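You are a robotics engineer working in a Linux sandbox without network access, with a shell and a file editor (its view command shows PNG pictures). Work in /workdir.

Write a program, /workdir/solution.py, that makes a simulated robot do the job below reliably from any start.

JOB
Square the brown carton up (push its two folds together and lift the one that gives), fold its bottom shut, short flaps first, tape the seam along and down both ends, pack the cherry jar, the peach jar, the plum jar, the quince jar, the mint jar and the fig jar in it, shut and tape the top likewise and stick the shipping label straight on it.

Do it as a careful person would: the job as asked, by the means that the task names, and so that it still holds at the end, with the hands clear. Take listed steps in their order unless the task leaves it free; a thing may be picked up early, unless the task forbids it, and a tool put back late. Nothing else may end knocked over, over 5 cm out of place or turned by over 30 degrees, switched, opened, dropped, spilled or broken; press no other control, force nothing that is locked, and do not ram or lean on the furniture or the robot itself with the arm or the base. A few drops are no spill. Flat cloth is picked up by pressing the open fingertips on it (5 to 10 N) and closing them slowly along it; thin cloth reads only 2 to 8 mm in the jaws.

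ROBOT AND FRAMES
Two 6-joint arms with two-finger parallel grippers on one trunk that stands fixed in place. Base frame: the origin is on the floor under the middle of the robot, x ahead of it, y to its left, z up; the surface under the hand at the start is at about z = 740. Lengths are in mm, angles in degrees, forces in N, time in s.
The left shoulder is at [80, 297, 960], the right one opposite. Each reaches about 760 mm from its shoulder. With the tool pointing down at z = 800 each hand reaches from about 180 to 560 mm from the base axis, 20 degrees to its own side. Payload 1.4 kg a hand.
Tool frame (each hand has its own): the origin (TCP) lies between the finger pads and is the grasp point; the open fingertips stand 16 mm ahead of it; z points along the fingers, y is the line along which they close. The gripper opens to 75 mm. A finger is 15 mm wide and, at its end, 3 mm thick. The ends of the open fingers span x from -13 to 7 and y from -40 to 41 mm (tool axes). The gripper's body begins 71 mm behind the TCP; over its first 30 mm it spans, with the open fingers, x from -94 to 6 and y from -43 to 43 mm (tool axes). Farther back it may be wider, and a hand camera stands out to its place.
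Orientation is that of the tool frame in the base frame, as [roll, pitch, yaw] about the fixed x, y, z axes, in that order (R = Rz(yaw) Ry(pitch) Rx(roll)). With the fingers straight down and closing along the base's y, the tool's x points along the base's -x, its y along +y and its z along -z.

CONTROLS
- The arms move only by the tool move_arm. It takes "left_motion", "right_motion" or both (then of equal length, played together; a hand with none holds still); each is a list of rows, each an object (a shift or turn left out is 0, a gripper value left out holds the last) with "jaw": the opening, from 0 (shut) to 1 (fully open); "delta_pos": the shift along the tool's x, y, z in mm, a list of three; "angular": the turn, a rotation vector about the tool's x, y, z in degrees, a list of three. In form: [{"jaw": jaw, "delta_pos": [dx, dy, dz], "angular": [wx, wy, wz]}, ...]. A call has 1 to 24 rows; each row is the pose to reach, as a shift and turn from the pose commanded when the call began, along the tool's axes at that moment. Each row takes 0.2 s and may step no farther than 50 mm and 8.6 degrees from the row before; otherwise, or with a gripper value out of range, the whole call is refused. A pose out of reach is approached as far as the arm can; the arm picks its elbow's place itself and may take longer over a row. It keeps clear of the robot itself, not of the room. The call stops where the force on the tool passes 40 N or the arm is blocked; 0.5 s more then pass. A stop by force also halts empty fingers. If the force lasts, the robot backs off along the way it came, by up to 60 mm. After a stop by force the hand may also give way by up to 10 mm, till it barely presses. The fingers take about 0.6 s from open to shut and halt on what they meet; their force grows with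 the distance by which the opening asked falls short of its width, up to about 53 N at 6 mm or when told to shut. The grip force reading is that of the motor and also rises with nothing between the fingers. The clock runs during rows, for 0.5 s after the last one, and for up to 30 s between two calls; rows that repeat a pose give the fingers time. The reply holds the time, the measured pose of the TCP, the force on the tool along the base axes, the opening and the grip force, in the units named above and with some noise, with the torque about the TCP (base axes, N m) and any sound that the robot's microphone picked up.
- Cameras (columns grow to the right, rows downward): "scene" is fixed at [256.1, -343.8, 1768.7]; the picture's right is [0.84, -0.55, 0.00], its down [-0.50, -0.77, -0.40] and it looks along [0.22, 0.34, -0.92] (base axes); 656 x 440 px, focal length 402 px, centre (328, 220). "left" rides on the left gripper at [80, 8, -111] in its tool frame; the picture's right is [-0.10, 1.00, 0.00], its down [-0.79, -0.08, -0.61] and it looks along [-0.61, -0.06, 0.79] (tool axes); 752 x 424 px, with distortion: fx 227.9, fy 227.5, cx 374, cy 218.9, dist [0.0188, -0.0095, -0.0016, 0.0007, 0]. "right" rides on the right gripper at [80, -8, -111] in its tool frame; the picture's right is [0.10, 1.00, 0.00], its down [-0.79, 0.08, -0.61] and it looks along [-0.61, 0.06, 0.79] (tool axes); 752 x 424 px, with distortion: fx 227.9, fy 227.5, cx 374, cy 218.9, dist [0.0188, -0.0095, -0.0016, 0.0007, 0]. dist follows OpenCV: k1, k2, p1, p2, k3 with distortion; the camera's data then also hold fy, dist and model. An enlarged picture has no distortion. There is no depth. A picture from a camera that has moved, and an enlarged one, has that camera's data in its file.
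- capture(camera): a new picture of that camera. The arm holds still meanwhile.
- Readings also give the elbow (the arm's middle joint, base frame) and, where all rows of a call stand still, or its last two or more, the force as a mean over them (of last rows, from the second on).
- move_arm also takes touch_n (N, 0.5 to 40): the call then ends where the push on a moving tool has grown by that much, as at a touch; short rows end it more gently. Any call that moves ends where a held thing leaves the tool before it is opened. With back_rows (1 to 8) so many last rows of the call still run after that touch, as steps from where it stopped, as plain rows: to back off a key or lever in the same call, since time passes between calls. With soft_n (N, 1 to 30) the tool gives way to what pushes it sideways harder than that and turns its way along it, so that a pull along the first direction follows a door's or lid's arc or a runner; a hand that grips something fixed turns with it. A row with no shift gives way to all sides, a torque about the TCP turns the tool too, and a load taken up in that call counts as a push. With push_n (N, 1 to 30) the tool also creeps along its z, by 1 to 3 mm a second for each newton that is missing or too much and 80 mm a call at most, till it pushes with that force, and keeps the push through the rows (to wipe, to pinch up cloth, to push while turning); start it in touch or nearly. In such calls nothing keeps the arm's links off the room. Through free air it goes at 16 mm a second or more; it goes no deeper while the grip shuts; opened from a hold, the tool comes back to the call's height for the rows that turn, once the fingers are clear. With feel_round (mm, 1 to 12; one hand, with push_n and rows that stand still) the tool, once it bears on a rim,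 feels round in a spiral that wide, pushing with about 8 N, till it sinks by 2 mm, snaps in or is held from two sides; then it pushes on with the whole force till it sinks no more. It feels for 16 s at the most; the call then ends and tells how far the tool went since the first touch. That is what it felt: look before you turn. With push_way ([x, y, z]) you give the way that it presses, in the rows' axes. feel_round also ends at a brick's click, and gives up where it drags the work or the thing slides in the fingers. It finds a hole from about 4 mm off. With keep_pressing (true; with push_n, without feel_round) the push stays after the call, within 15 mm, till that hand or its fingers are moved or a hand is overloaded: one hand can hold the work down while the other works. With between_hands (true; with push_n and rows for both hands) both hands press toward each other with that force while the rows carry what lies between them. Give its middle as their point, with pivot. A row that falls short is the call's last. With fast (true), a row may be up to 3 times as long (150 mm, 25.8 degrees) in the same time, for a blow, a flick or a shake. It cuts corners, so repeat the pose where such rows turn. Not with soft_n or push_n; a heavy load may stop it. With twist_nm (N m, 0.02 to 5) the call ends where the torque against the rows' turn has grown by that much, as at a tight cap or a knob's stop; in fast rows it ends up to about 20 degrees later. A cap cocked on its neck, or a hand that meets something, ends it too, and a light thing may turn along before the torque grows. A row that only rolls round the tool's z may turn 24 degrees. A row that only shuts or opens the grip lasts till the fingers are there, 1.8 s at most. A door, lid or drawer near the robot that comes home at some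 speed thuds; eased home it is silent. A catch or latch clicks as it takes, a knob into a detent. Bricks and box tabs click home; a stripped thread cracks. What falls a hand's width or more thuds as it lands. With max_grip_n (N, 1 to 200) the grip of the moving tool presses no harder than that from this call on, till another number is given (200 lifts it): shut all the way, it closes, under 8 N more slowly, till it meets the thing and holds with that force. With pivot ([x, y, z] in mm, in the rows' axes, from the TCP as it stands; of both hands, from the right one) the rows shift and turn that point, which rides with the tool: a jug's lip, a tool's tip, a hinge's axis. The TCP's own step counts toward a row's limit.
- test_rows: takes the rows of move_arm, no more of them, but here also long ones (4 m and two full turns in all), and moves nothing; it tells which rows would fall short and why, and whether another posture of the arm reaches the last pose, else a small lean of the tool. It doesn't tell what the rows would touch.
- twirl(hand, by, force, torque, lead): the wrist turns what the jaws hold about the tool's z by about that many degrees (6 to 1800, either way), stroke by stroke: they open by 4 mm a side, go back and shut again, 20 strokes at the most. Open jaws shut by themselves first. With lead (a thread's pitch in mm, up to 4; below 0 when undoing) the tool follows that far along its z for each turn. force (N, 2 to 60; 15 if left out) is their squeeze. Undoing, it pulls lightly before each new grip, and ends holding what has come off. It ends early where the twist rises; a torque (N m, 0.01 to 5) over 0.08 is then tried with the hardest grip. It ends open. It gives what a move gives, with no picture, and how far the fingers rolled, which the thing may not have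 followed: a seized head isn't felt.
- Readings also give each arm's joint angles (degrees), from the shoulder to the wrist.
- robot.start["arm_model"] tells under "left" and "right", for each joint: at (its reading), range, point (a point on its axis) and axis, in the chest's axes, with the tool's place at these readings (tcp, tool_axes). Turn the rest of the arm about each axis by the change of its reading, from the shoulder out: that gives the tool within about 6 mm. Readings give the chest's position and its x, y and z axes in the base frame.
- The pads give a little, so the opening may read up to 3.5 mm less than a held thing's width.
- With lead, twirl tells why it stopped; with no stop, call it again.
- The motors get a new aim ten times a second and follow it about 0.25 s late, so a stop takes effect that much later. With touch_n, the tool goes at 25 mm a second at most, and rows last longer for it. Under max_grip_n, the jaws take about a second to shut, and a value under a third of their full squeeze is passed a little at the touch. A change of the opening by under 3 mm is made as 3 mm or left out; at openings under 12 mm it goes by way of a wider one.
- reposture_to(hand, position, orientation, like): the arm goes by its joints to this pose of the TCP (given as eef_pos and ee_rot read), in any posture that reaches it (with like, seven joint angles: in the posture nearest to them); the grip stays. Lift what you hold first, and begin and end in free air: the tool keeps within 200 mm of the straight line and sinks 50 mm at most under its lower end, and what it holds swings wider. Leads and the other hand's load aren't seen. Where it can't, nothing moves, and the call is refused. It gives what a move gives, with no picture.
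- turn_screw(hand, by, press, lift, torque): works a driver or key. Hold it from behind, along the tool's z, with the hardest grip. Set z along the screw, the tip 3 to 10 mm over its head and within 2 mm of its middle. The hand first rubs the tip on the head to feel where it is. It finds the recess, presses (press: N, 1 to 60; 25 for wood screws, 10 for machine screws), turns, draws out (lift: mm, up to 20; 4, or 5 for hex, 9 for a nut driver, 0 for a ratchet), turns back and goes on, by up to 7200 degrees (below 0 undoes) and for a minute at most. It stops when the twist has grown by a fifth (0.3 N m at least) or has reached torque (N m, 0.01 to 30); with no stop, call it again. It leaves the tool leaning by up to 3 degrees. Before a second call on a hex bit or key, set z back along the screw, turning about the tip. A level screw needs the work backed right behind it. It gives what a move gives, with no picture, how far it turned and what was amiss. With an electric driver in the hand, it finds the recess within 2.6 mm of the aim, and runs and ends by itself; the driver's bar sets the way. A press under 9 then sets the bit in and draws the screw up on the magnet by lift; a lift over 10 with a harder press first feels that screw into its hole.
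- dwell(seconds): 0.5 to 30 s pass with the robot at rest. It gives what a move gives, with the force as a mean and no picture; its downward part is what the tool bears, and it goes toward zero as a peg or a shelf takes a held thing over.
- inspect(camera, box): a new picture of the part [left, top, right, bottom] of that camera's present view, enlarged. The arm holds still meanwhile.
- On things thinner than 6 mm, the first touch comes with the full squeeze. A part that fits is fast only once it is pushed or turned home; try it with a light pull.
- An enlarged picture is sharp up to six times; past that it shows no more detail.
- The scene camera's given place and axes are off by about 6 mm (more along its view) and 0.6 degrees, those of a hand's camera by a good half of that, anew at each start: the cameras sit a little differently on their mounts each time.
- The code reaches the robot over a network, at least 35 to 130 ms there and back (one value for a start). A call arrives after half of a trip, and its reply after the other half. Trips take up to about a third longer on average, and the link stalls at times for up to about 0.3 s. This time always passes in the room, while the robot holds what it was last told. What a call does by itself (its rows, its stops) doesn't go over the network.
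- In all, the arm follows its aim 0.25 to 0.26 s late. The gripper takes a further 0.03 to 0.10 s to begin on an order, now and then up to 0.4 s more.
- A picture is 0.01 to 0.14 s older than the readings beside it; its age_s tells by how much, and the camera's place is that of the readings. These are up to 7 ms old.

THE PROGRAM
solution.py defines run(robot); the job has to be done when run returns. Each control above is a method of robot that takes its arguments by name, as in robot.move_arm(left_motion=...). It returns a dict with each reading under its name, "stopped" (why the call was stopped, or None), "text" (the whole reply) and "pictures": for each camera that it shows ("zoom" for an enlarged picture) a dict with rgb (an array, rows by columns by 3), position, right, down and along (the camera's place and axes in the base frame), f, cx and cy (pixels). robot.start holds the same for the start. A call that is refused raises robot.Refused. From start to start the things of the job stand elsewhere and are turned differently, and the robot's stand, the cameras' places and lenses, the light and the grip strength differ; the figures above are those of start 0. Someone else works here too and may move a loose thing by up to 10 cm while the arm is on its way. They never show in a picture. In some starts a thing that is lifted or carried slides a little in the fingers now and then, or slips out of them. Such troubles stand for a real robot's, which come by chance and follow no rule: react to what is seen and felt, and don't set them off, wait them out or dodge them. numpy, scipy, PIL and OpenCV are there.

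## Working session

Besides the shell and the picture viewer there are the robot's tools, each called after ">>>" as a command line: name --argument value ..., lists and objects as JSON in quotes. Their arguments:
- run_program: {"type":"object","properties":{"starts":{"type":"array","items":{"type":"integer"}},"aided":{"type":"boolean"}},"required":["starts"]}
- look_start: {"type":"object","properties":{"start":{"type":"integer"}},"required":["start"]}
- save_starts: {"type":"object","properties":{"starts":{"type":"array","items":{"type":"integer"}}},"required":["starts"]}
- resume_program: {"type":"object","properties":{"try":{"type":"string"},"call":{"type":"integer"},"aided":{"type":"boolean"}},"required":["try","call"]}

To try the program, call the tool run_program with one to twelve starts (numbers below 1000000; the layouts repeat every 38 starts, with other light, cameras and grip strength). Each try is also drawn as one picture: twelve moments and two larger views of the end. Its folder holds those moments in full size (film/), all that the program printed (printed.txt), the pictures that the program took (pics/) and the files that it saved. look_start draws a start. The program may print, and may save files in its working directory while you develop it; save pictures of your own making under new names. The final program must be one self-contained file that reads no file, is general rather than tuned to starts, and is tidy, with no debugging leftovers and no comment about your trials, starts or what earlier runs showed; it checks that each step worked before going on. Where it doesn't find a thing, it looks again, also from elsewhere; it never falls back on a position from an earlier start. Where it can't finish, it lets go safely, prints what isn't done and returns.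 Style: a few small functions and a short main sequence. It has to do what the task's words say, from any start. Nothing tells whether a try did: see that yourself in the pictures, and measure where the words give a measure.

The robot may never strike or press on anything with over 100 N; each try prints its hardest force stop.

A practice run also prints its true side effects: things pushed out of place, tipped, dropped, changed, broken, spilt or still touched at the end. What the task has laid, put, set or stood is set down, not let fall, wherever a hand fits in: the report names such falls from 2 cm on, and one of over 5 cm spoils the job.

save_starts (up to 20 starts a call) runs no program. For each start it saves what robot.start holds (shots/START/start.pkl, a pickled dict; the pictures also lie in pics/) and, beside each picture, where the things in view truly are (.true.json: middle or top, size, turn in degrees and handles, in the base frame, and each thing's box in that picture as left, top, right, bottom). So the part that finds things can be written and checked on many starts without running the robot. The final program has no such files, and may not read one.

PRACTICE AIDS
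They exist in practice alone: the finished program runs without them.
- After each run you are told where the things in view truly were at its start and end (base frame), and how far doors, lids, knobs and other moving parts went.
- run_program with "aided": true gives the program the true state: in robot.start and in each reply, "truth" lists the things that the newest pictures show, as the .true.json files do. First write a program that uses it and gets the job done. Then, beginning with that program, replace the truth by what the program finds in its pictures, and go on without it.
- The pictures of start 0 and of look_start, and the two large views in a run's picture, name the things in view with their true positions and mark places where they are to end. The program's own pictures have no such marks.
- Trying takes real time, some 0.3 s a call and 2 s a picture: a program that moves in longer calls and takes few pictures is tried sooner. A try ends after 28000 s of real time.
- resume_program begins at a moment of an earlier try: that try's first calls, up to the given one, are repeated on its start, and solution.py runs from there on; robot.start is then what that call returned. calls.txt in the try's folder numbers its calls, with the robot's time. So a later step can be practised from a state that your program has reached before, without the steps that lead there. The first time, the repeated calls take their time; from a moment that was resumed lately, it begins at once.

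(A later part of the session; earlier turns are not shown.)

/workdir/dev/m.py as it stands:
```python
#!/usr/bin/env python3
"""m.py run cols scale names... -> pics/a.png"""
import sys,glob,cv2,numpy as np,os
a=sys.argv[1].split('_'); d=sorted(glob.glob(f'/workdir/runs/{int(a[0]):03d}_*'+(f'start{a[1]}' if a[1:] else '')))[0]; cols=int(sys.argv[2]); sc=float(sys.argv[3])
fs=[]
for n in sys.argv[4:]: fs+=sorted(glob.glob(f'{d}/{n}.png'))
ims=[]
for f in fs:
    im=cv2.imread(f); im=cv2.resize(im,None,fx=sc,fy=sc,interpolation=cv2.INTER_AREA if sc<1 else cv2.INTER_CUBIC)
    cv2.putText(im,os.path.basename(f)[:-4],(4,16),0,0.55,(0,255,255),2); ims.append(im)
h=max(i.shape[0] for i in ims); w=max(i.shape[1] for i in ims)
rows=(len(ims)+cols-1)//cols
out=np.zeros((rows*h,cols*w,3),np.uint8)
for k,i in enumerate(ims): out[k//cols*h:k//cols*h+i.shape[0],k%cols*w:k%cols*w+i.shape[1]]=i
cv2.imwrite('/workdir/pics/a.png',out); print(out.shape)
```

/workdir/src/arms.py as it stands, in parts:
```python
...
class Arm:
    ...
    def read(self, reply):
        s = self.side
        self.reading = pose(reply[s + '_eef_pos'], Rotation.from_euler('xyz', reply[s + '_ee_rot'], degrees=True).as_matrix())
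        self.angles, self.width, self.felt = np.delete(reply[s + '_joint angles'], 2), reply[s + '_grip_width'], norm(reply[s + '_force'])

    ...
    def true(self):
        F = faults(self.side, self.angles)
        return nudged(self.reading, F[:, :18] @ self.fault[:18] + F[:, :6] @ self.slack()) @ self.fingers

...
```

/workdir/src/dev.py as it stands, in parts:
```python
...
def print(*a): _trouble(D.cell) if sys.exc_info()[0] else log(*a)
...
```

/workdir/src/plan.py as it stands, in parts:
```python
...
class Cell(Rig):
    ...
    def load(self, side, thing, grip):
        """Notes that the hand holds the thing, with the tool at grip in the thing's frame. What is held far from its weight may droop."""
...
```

View /workdir/pics/c1.png

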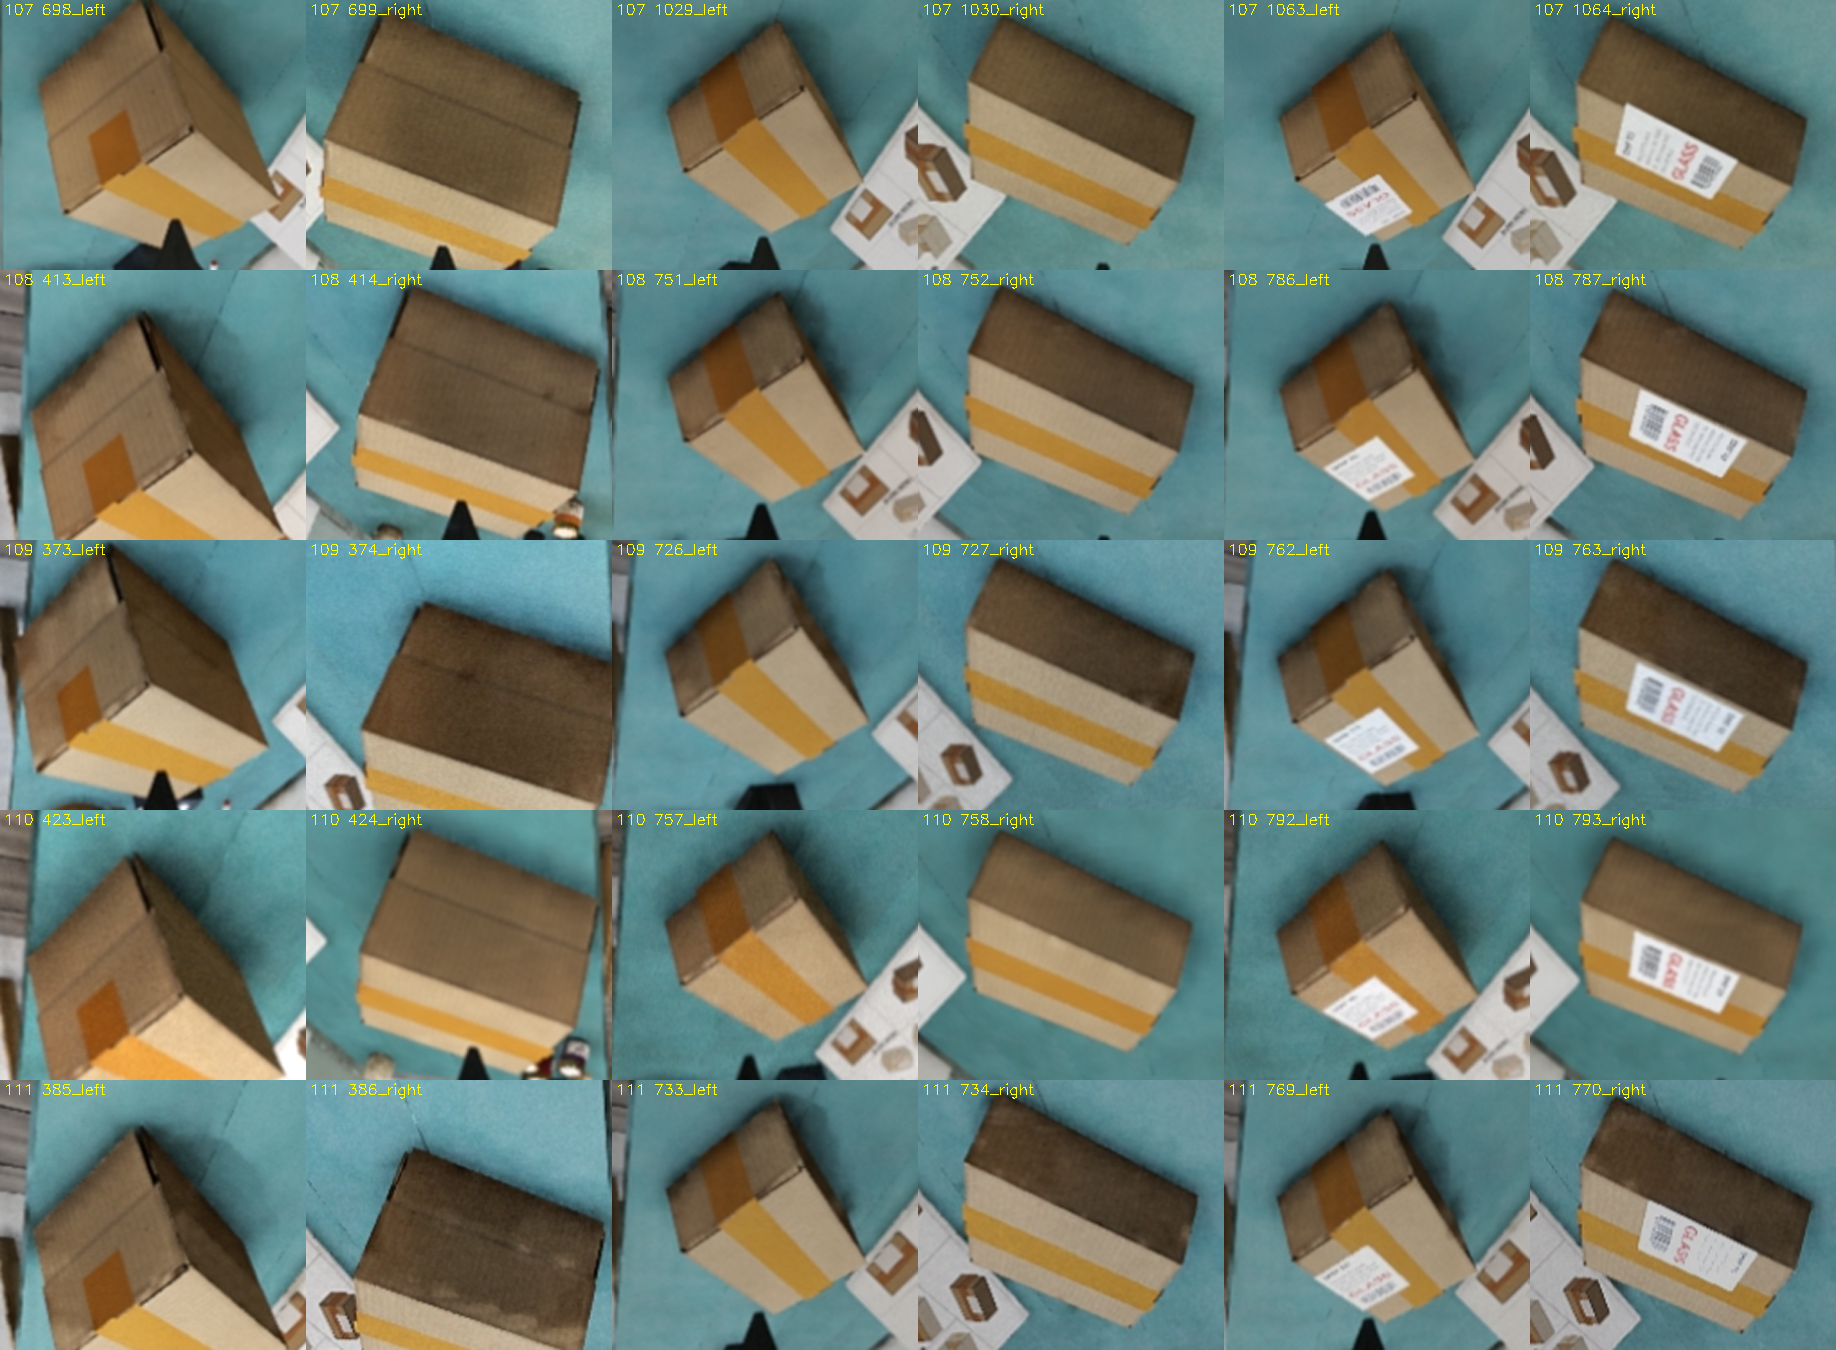

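View /workdir/pics/c2.png

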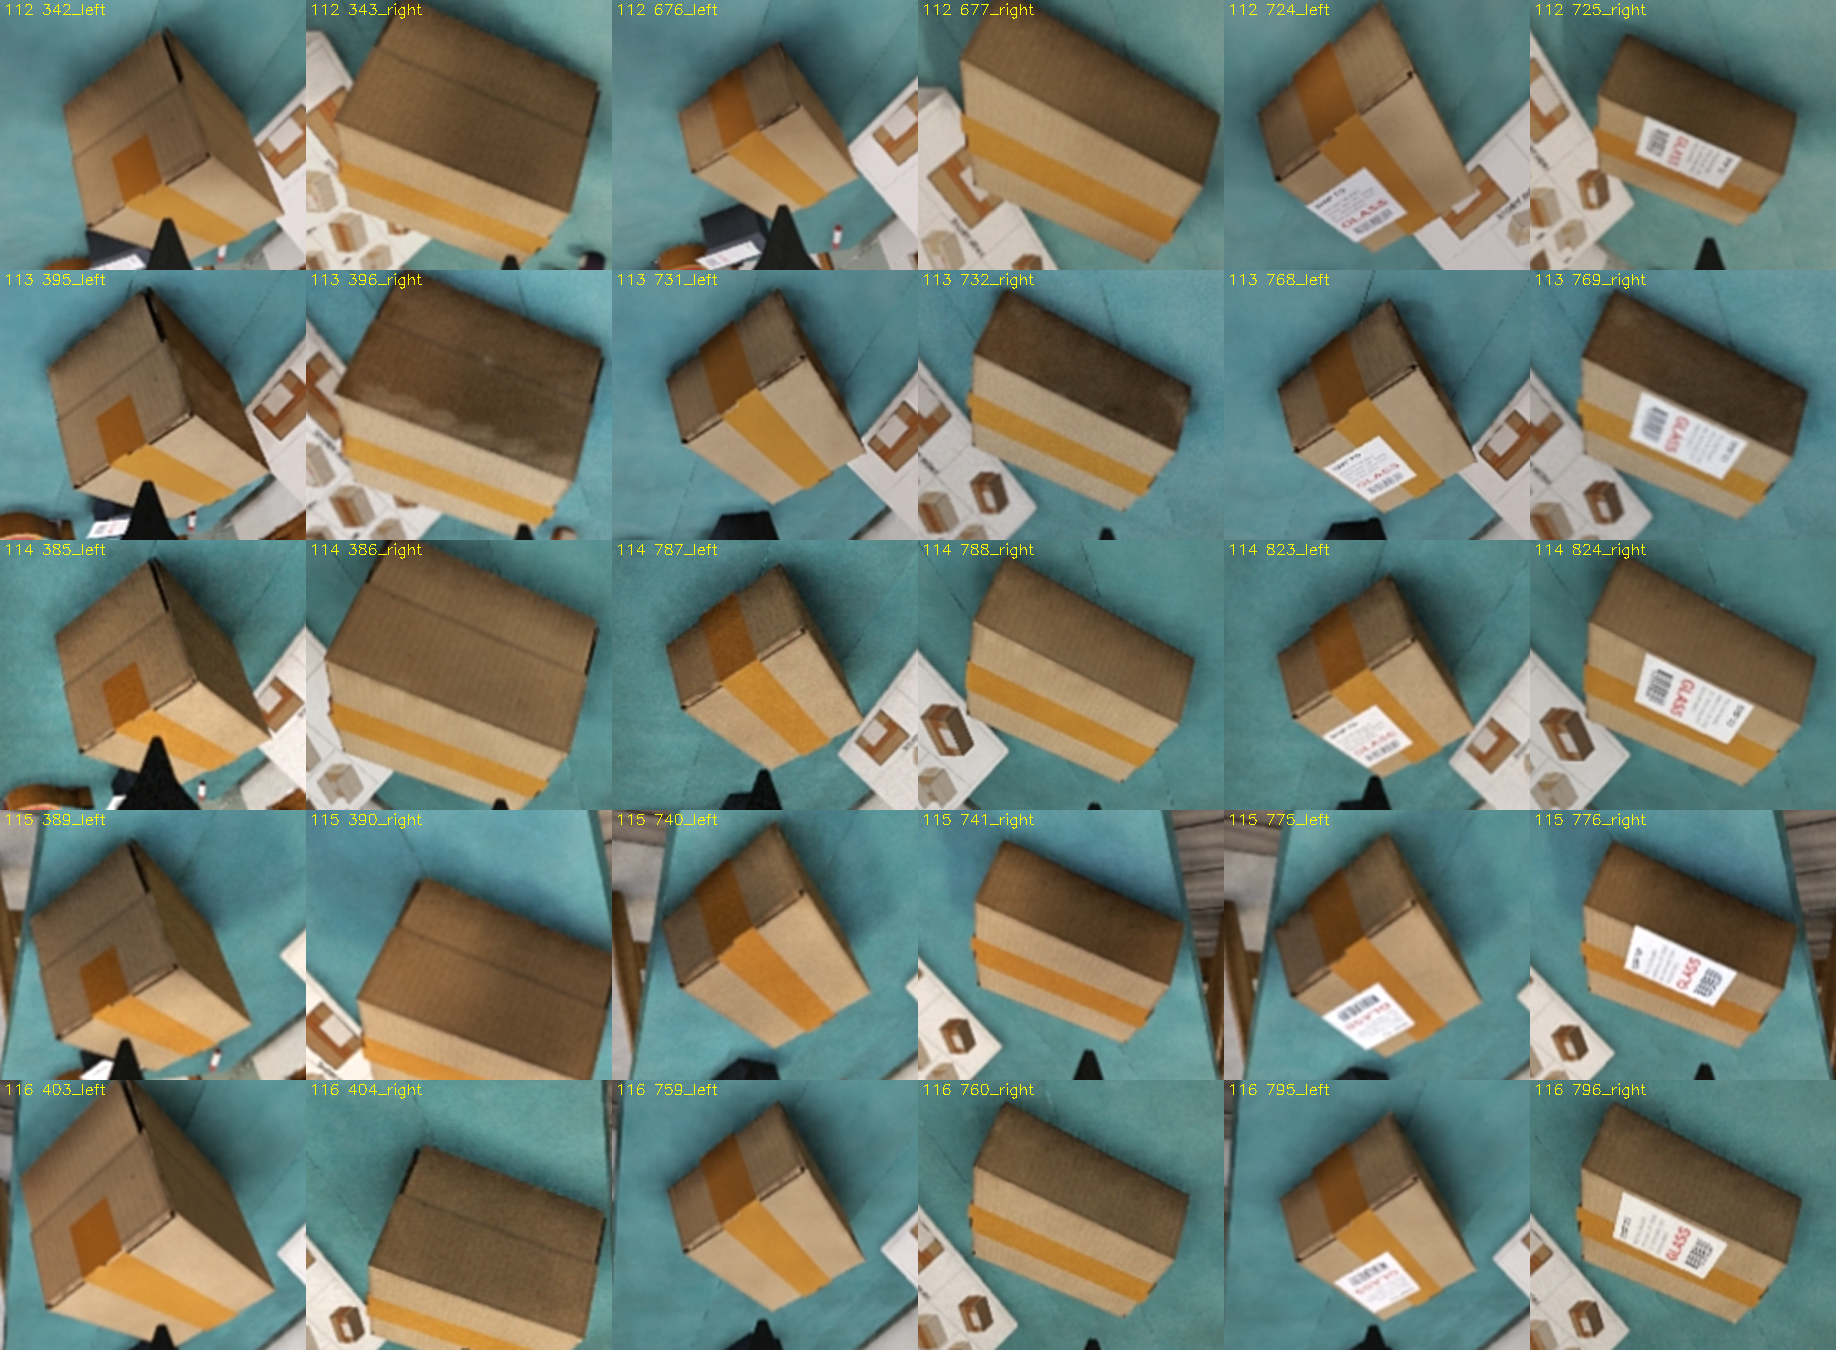

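```bash
cd /workdir && python3 - <<'E'
import json,glob
for f in glob.glob('shots/0/pics/*.true.json')+glob.glob('shots/1/pics/*.true.json'):
    t=json.load(open(f)); t=t if isinstance(t,list) else t.get('things',t)
    for x in t:
        if 'label' in x['name'] or 'back top' in x['name']: print(f[-25:],x)
E
ls pics | head -60 | tr '\n' ' '
```

```text
/pics/000_scene.true.json {'name': 'shipping label', 'centre': [539.0, -456.0, 815.0], 'size': [76.0, 114.0, 0.0], 'yaw': -91.0, 'tilt': 0, 'foot_top_z': [814.0, 816.0], 'box': [437, 342, 499, 402]}
/pics/000_scene.true.json {'name': 'brown carton back top flap', 'centre': [541.0, -87.0, 751.0], 'handles': [[570.0, -92.0, 751.0]], 'moves': 'turns', 'axis': [0.18, 0.98, 0.0], 'pivot': [503.0, -80.0, 751.0], 'now': 0.0, 'shut_open': [90.0, 0.0], 'box': [340, 210, 400, 290]}
/pics/000_right.true.json {'name': 'shipping label', 'centre': [539.0, -456.0, 815.0], 'size': [76.0, 114.0, 0.0], 'yaw': -91.0, 'tilt': 0, 'foot_top_z': [814.0, 816.0], 'box': [44, 232, 136, 283]}
/pics/000_right.true.json {'name': 'brown carton back top flap', 'centre': [541.0, -87.0, 751.0], 'handles': [[570.0, -92.0, 751.0]], 'moves': 'turns', 'axis': [0.18, 0.98, 0.0], 'pivot': [503.0, -80.0, 751.0], 'now': 0.0, 'shut_open': [90.0, 0.0], 'box': [305, 233, 379, 269]}
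0/pics/000_left.true.json {'name': 'shipping label', 'centre': [539.0, -456.0, 815.0], 'size': [76.0, 114.0, 0.0], 'yaw': -91.0, 'tilt': 0, 'foot_top_z': [814.0, 816.0]}
0/pics/000_left.true.json {'name': 'brown carton back top flap', 'centre': [541.0, -87.0, 751.0], 'handles': [[570.0, -92.0, 751.0]], 'moves': 'turns', 'axis': [0.18, 0.98, 0.0], 'pivot': [503.0, -80.0, 751.0], 'now': 0.0, 'shut_open': [90.0, 0.0], 'box': [157, 205, 271, 244]}
/pics/000_scene.true.json {'name': 'shipping label', 'centre': [539.0, -361.0, 815.0], 'size': [76.0, 114.0, 0.0], 'yaw': -113.0, 'tilt': 0, 'foot_top_z': [814.0, 816.0], 'box': [534, 122, 573, 172]}
/pics/000_scene.true.json {'name': 'brown carton back top flap', 'centre': [571.0, 0.0, 751.0], 'handles': [[599.0, -9.0, 751.0]], 'moves': 'turns', 'axis': [0.28, 0.96, 0.0], 'pivot': [534.0, 10.0, 751.0], 'now': 0.0, 'shut_open': [90.0, 0.0], 'box': [342, 178, 440, 217]}
/pics/000_right.true.json {'name': 'shipping label', 'centre': [539.0, -361.0, 815.0], 'size': [76.0, 114.0, 0.0], 'yaw': -113.0, 'tilt': 0, 'foot_top_z': [814.0, 816.0], 'box': [140, 244, 195, 292]}
/pics/000_right.true.json {'name': 'brown carton back top flap', 'centre': [571.0, 0.0, 751.0], 'handles': [[599.0, -9.0, 751.0]], 'moves': 'turns', 'axis': [0.28, 0.96, 0.0], 'pivot': [534.0, 10.0, 751.0], 'now': 0.0, 'shut_open': [90.0, 0.0], 'box': [319, 237, 425, 281]}
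1/pics/000_left.true.json {'name': 'shipping label', 'centre': [539.0, -361.0, 815.0], 'size': [76.0, 114.0, 0.0], 'yaw': -113.0, 'tilt': 0, 'foot_top_z': [814.0, 816.0], 'box': [-12, 258, 58, 302]}
1/pics/000_left.true.json {'name': 'brown carton back top flap', 'centre': [571.0, 0.0, 751.0], 'handles': [[599.0, -9.0, 751.0]], 'moves': 'turns', 'axis': [0.28, 0.96, 0.0], 'pivot': [534.0, 10.0, 751.0], 'now': 0.0, 'shut_open': [90.0, 0.0], 'box': [159, 242, 261, 277]}
a.png b.png c1.png c2.png c3.png m0.png m1.png m2.png m3.png m4.png m5.png m6.png 
```

```bash
cd /workdir && cat src/square.py; grep -n "def confirm" -A22 src/survey.py; grep -n "def see_carton" -A40 src/survey.py
```

```text
# ---------------------------------------------------------------- squaring the carton
# The flat carton's level frame has x along the tube and y toward the fold that lies on the table.

HOOK_Y, HOOK_JAW, HOOK_BEND, FLAP_SET = -80, 56, 42, 20


def flap_axes(bend):
    """The tool along the near long flap of the upper wall, when that is bent out this far."""
    return rot(Y, bend) @ rot(Z, 22) @ frame(X, -Y)


def on_flap(rise, bend=HOOK_BEND, radius=32):
    """The fingertips on that flap, this far from its crease, when the short walls have risen by this angle."""
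    s, c = sincos(rise)
    return held(vec(-46, HOOK_Y + 150 * (1 - c), 150 * s - 0.9) - radius * rot(Y, bend) @ X, flap_axes(bend))


def lifting(rise):
    """The same with the hand nearly level, so that the upper wall is kept level by the fingers' faces and not by their friction."""
    return on_flap(rise, np.interp(rise, (2, 17, 60, 100), (HOOK_BEND, FLAP_SET, FLAP_SET, HOOK_BEND)))


def lower_tip(jaw=HOOK_JAW):
    return vec(7, jaw / 2 + 3, 16)


def under_flap(x, height, jaw=HOOK_JAW):
    """The lower fingertip before that flap, with its lowest edge at this height above the table."""
    return held((x, HOOK_Y, height - 6.1), flap_axes(HOOK_BEND), lower_tip(jaw))


def lying(F, rise):
    """The carton's axes and state when it lies in the frame F with its short walls risen by this angle."""
    return Carton.LYING, vec(*at(F, 75 * (1 - sincos(rise)[1]) * Y)[:2], bearing(F[:3, 0]), 180 - rise, *[0] * 6, -FLAP_SET, 0)


def fold_stop(off=0, height=0):
    return touching((-65, 194 + off, height - 6.1), rot(X, -32) @ DOWN)


HOLD_DOWN = touching((26, 4, 6), rot(X, -30) @ rot(Y, -6) @ DOWN)


def skim(cell, F):
    """Feels for the table with the lower fingertip, and glides that just above it to under the flap. Returns the frame as felt."""
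    arm, x, rise = cell.arm[RIGHT], -152, 0
    arm.spot = lower_tip()
    cell.go(RIGHT, F @ under_flap(-150, 14), step=12)
    F = raised(F, cell.touch_down(RIGHT, F @ under_flap(-150, 0), np.arange(10, -14, -1.5), 20))
    cell.go(RIGHT, F @ under_flap(-157, 9), step=3)
    for _ in range(12):
        height = np.interp(x, (-152, -140), (8, 4.5))
        cell.go(RIGHT, F @ under_flap(x, height + rise), step=2)
        low = arm.behind()[2] - rise
        stuck = low > height - 2.5 and (arm.force()[2] < -5 or arm.felt > 20)
        x, rise = x + 6 * (not stuck), rise + 0.7 * low + stuck
        if x > -116:
            return F
    raise Trouble('the fingertip sticks on the table')


def hook_flap(cell):
    """Holds the flat carton down with the left hand, while the right one gets under the upper flap's overhang, lifts it and pinches it."""
    hooks = under_flap(-145, 0), under_flap(-145, 40), on_flap(2)
    F = bring(cell, [(LEFT, HOLD_DOWN), *[(RIGHT, T) for T in hooks], *[(BOTH, (HOLD_DOWN, T)) for T in hooks]], enough=4)
    cell.travel(LEFT, raised(F @ HOLD_DOWN, 30), jaw=0)
    cell.travel(RIGHT, F @ under_flap(-140, 40), jaw=HOOK_JAW)
    confirm(cell)
    cell.press({LEFT: F @ HOLD_DOWN}, {LEFT: -22 * Z - 3 * F[:3, 0]})
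    G = skim(cell, F)
    cell.room.carton.else_forms = [lying(F, 2)]
    for bend, radius, jaw in zip((4, 9, 16, 24, 32, 40, 47, 47, 47), (68, 68, 68, 68, 67, 64, 58, 48, 38), (56, 56, 56, 56, 49, 42, 35, 28, 22)):
        spring, R, cell.arm[RIGHT].spot = min(bend / 2.5, 6), rot(Y, bend), lower_tip(jaw)
        x, _, height = vec(-48, 0, 6.5) - radius * R @ X
        cell.go(RIGHT, G @ under_flap(x, height, jaw), jaw=jaw, push=G[:3, :3] @ R @ (2 + spring, 0, spring), step=3)
    cell.arm[RIGHT].unload()
    cell.go(RIGHT, G @ on_flap(2), jaw=0, push=0 * Z, step=3, hold=3)
    cell.lift(40, LEFT)
    return G


def catch_flap(cell, rise):
    """Pinches that flap again when the tube already lies partly open."""
    F = placed(*cell.room.carton.state[:3], TABLE + 6.1) @ pose(75 * (sincos(rise)[1] - 1) * Y)
    cell.travel(RIGHT, F @ pose(-80 * rot(Y, FLAP_SET) @ X) @ lifting(rise), jaw=36)
    cell.go(RIGHT, F @ lifting(rise), step=10)
    cell.grip(RIGHT, 0)
    return F


def check_flap_held(cell):
    if cell.arm[RIGHT].width < 1:
        raise Trouble('the flap is not in the fingers')


def open_tube(cell, F, first):
    """Pushes the folds together and lifts the one that gives, from its first rise on past square, so that the walls spring back to it."""
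    carton = cell.room.carton
    needs = [(RIGHT, lifting(rise)) for rise in (2, 17, 30, 45, 90, 120, 140)] + [(LEFT, fold_stop()), (LEFT, fold_stop(25, 40))]
    body = np.vstack([skin((-121, -185, -6), (121, 185, 6)), skin((-121, 180, 40), (121, 320, 150))])
    place, _ = carton_place(cell, needs, body, F[2, 3], skin((-110, -165, -6), (110, 165, -6)))
    path = frames(np.linspace((*F[:2, 3], bearing(F[:3, 0])), place, 5), F[2, 3])
    F, shifted = path[-1], path[-1] @ pose(6 * Y)

    def lift(rises, left, down, **options):
        cell.go(RIGHT, *[shifted @ lifting(max(rise, first)) for rise in rises], push=left * F[:3, 1] - down * Z, **options)
        check_flap_held(cell)

    check_flap_held(cell)
    cell.travel(LEFT, REST[LEFT])
    carton.else_forms = [lying(F, rise) for rise in (2, 15, 30, 45, 60, 75, 90)]
    cell.go(RIGHT, *path @ lifting(first), step=15, hold=2)
    carton.state[:3] = lying(F, first)[1][:3]
    stop = placed(*place, TABLE + 6.1) @ fold_stop(2)
    cell.travel(LEFT, raised(stop @ pose(10 * Y), 30))
    cell.go(LEFT, raised(stop, cell.touch_down(LEFT, stop, range(10, -14, -3))), push=-8 * Z, hold=2)
    lift([2], 6, 0, step=3)
    lift(range(5, 31, 3), 6, 0)
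    lift((35, 40, 45, 50), 5, 0.5)
    if cell.arm[RIGHT].behind() @ F[:3, 1] > 16:
        lift(range(45, 1, -4), 0, 0)
        raise Trouble('the walls do not give')
    lift(range(55, 106, 5), 3, 2)
    lift([110], 1, 6, step=5)
    cell.go(LEFT, F @ fold_stop(30, 10), F @ touching((-65, 300, 110), rot(Y, -15) @ DOWN), push=0 * Z)
    cell.go(LEFT, *sweep(LEFT, cell.goal(LEFT), held(SHOULDER[LEFT], rot(Z, 30), SHOULDER[LEFT]) @ REST[LEFT]), step=45)
    lift(range(115, 141, 5), 0, 7)
    cell.call('dwell', seconds=8)
    lift(range(135, 89, -5), 0, 0)
    return shifted


def stand_up(cell, F):
    """Lifts the open tube by its flap, and stands it on its far end with that flap toward the right hand."""
    carton, points = cell.room.carton, corners((-121.3, -113.5, -78.5), (121.3, 113.5, 78.5))
    grip = pose((0, -75, -72.4)) @ on_flap(90, FLAP_SET, 38)
    upright = pose((0, 0, 0), rot(Z, -90) @ rot(Y, 90)) @ grip
    carton.state, carton.axes = vec(*F[:2, 3], -45, 90, -FLAP_SET, *[0] * 7), np.eye(3)
    needs = [(side, raised(T, height)) for side, T in ((RIGHT, upright), (LEFT, pinch(2, 25))) for height in (0, 70)]
    carton.state[:3], _ = carton_place(cell, needs, shell(carton), level(carton)[2, 3], footing(carton))
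    T = level(carton) @ upright
    way = sweep(RIGHT, raised(cell.goal(RIGHT), 80), raised(T, 20))
    cell.go(RIGHT, *[raised(resting(P @ inv(grip), points), 20) @ grip for P in [cell.goal(RIGHT)] + way], step=18)
    cell.touch_down(RIGHT, T, range(10, -16, -4))
    cell.grip(RIGHT, 30)
    cell.go(RIGHT, T @ pose((0, 0, -40)), raised(T @ pose((0, 0, -40)), 35))


def square_up(cell):
    carton = cell.room.carton
    if carton.axes[2, 2] < 0.5:
        rise = min(180 - carton.state[3], 90)
        stand_up(cell, open_tube(cell, catch_flap(cell, rise) if rise > 8 else hook_flap(cell), rise))
        see_carton(cell)
    if carton.axes[2, 2] < 0.5 or abs(carton.state[3] - 90) > 12:
        raise Trouble('the carton does not stand square')
108:def confirm(cell):
109-    """Makes sure, just before the hands close in, that the carton has not been moved."""
110-    carton, before = cell.room.carton, cell.room.carton.state
111-    seen = refind([cell.view(side) for side in SIDES], carton)
112-    change = carton.state - before
113-    if seen and (norm(change[:2]) > 12 or abs(change[2]) > 5):
114-        raise Trouble('the carton was moved')
115-    carton.state = before
93:def see_carton(cell):
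94-    """Takes the hands to rest and finds the carton anew from there, else from nearer. Returns the views."""
95-    carton = cell.room.carton
96-    cell.rest()
97-    views = [cell.view(side) for side in SIDES]
98-    for side in (*SIDES, None):
99-        if find_form(views, carton, side != LEFT):
100-            carton.else_forms = []
101-            return views
102-        if side:
103-            views.append(cell.look(side, carton.pose()[:3, 3], 400))
104-            cell.rest(side)
105-    raise Trouble('the carton was not found')
106-
107-
108-def confirm(cell):
109-    """Makes sure, just before the hands close in, that the carton has not been moved."""
110-    carton, before = cell.room.carton, cell.room.carton.state
111-    seen = refind([cell.view(side) for side in SIDES], carton)
112-    change = carton.state - before
113-    if seen and (norm(change[:2]) > 12 or abs(change[2]) > 5):
114-        raise Trouble('the carton was moved')
115-    carton.state = before
```

View /workdir/runs/133_start107/film.png

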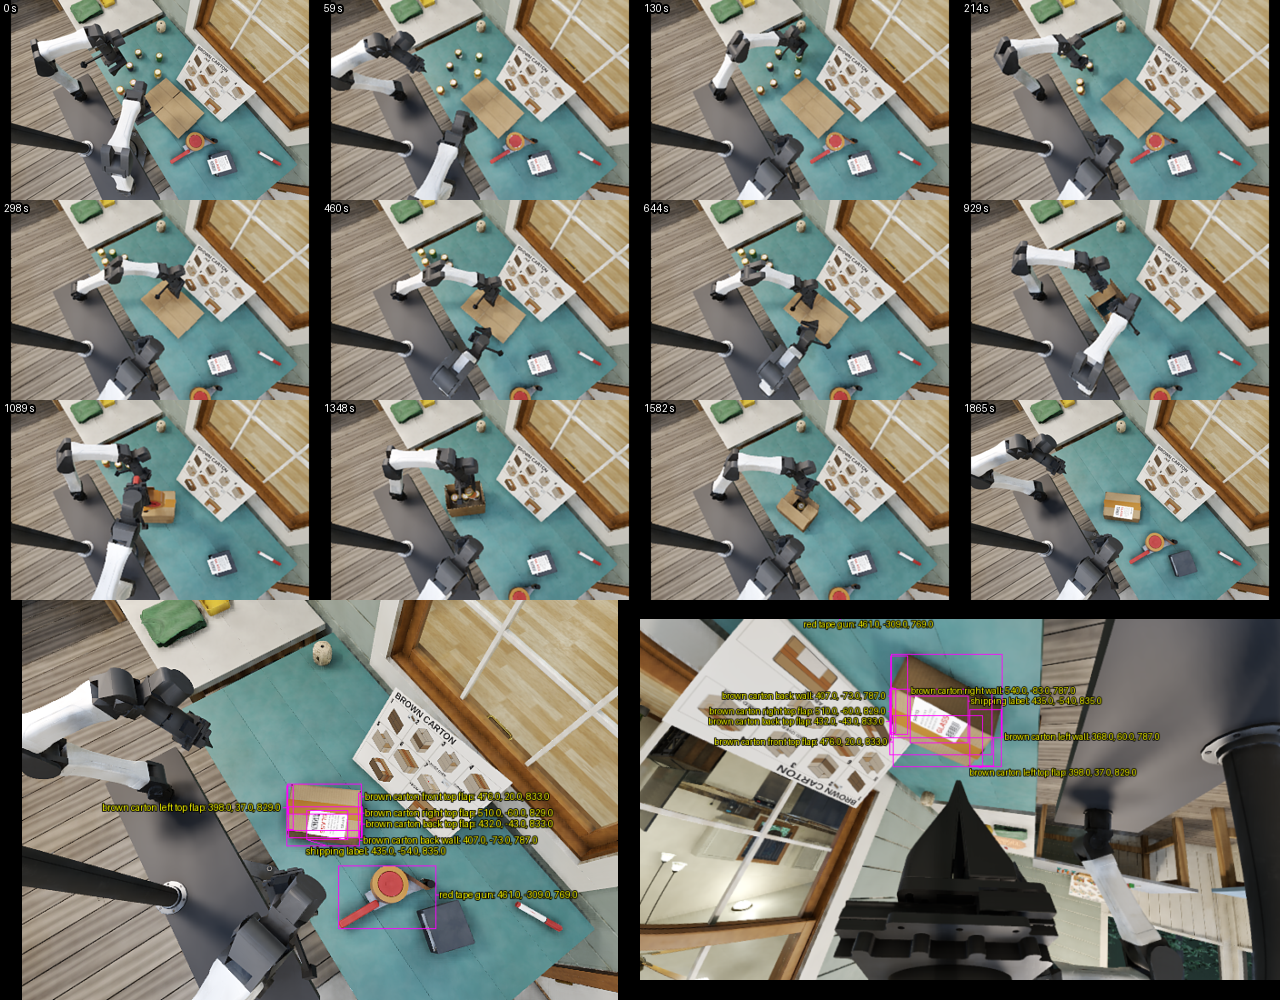

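```bash
cd /workdir && python3 - <<'E'
import re,glob
for run,lo,hi in (('133_start107',150,470),('133_start98',520,760)):
    L=open(f'runs/{run}/calls.txt').read().split('\n')
    print(run,' '.join(l.split()[0]+':'+l.split()[3][:1]+('('+l.split()[1].split('.')[0]+')' if int(l.split()[0])%20==0 else '') for l in L if l and lo<=int(l.split()[0])<=hi and 'move_arm' not in l or l and lo<=int(l.split()[0])<=hi and int(l.split()[0])%20==0))
    print([l for l in L if len(l.split())>4][:20])
    print(' '.join(sorted((f.split('/')[-1][:-4].replace('_left','l').replace('_right','r') for f in glob.glob(f'runs/{run}/pics/*.png') if lo<=int(f.split('/')[-1].split('_')[0])<=hi+30),key=lambda s:int(re.match(r'\d+',s)[0]))))
E
cat src/m.py
```

```text
133_start107 151:c 152:c 160:m(312) 180:m(335) 193:r 194:c 195:c 198:r 200:c(369) 201:c 210:c 211:c 214:c 215:c 220:m(400) 240:m(421) 257:r 258:c 259:c 260:m(455) 262:r 264:c 265:c 280:m(477) 300:m(504) 307:r 308:c 309:c 312:r 314:c 315:c 320:m(541) 322:r 323:c 324:c 327:r 329:c 330:c 337:r 338:c 339:c 340:m(578) 342:r 344:c 345:c 352:r 353:c 354:c 357:r 359:c 360:c(612) 380:m(635) 400:m(668) 401:r 402:c 403:c 406:r 408:c 409:c 416:c 417:c 419:r 420:r(701) 427:r 428:c 429:c 432:c 433:c 440:m(734) 442:c 443:c 446:r 448:c 449:c 460:m(758)
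[]
164r 179l 180r 225l 226r 232l 233r 242l 243r 247l 248r 293l 294r 300l 301r 346l 347r 352l 353r 362l 363r 368l 369r 377l 378r 384l 385r 393l 394r 400l 401r 444l 445r 451l 452r 459l 460r 471l 472r 476l 477r 486l 487r 492l 493r
133_start98 520:m(947) 521:c 523:r 530:c 533:c 535:r 536:c 538:c 539:c 540:m(976) 541:c 546:c 547:c 554:c 555:c 557:c 560:m(1006) 562:c 563:c 570:c 571:c 573:c 579:c 580:c(1040) 587:c 588:c 590:c 595:c 596:c 600:m(1075) 604:c 605:c 607:c 612:c 613:c 620:m(1115) 621:c 622:c 624:r 626:c 640:c(1146) 645:c 646:c 654:c 655:c 657:c 658:c 660:m(1201) 669:c 670:c 673:c 674:c 680:m(1228) 687:d 692:c 693:c 699:c 700:c(1266) 715:d 719:c 720:c(1303) 722:c 723:c 734:c 735:c 739:c 740:c(1354) 756:d 760:m(1391)
[]
525l 528l 538l 541l 551l 554l 565l 568l 578l 588l 591l 594l 596l 597r 599l 605l 606r 613l 614r 616l 621l 622r 629l 630r 632l 639l 640r 647l 648r 650l 655l 656r 664l 665r 668l 673l 674r 682l 683r 687l 702l 707l 708r 716l 717r 719l 720r 732l 733r 736l 737r 755l 756r 762l 763r 783l 784r 786l 787r
#!/usr/bin/env python3
"""m.py cols scale run/name ... (globs) -> pics/a.png"""
import sys,glob,cv2,numpy as np
fs=[f for a in sys.argv[3:] for f in sorted(glob.glob('/workdir/runs/'+a+('' if '.' in a else '.jpg')))]; c=int(sys.argv[1]); s=float(sys.argv[2]); ims=[]
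for f in fs:
    i=cv2.imread(f); h,w=int(440*s),int(700*s); k=min(h/i.shape[0],w/i.shape[1]); i=cv2.resize(i,None,fx=k,fy=k,interpolation=cv2.INTER_AREA)[:h,:w]
    o=np.zeros((h,w,3),np.uint8); o[:i.shape[0],:i.shape[1]]=i; cv2.putText(o,f[14:-4].replace('start',''),(3,13),0,.45,(0,255,255),1); ims.append(o)
while len(ims)%c: ims.append(ims[0]*0)
cv2.imwrite('/workdir/pics/a.png',np.vstack([np.hstack(ims[i:i+c]) for i in range(0,len(ims),c)]))
```

```bash
cd /workdir && R=133_start107/pics; src/m.py 4 0.68 $R/{225_left,226_right,242_left,243_right,247_left,248_right,293_left,294_right,346_left,347_right,352_left,353_right,362_left,363_right,368_left,369_right,400_left,401_right,459_left,460_right}.png && cp pics/a.png pics/c1.png; R=133_start98/pics; src/m.py 4 0.68 $R/{525_left,528_left,538_left,541_left,551_left,554_left,565_left,568_left,578_left,588_left,591_left,594_left,596_left,597_right,599_left,605_left,613_left,616_left,621_left,629_left}.png && cp pics/a.png pics/c2.png
```

```text
(no output)
```

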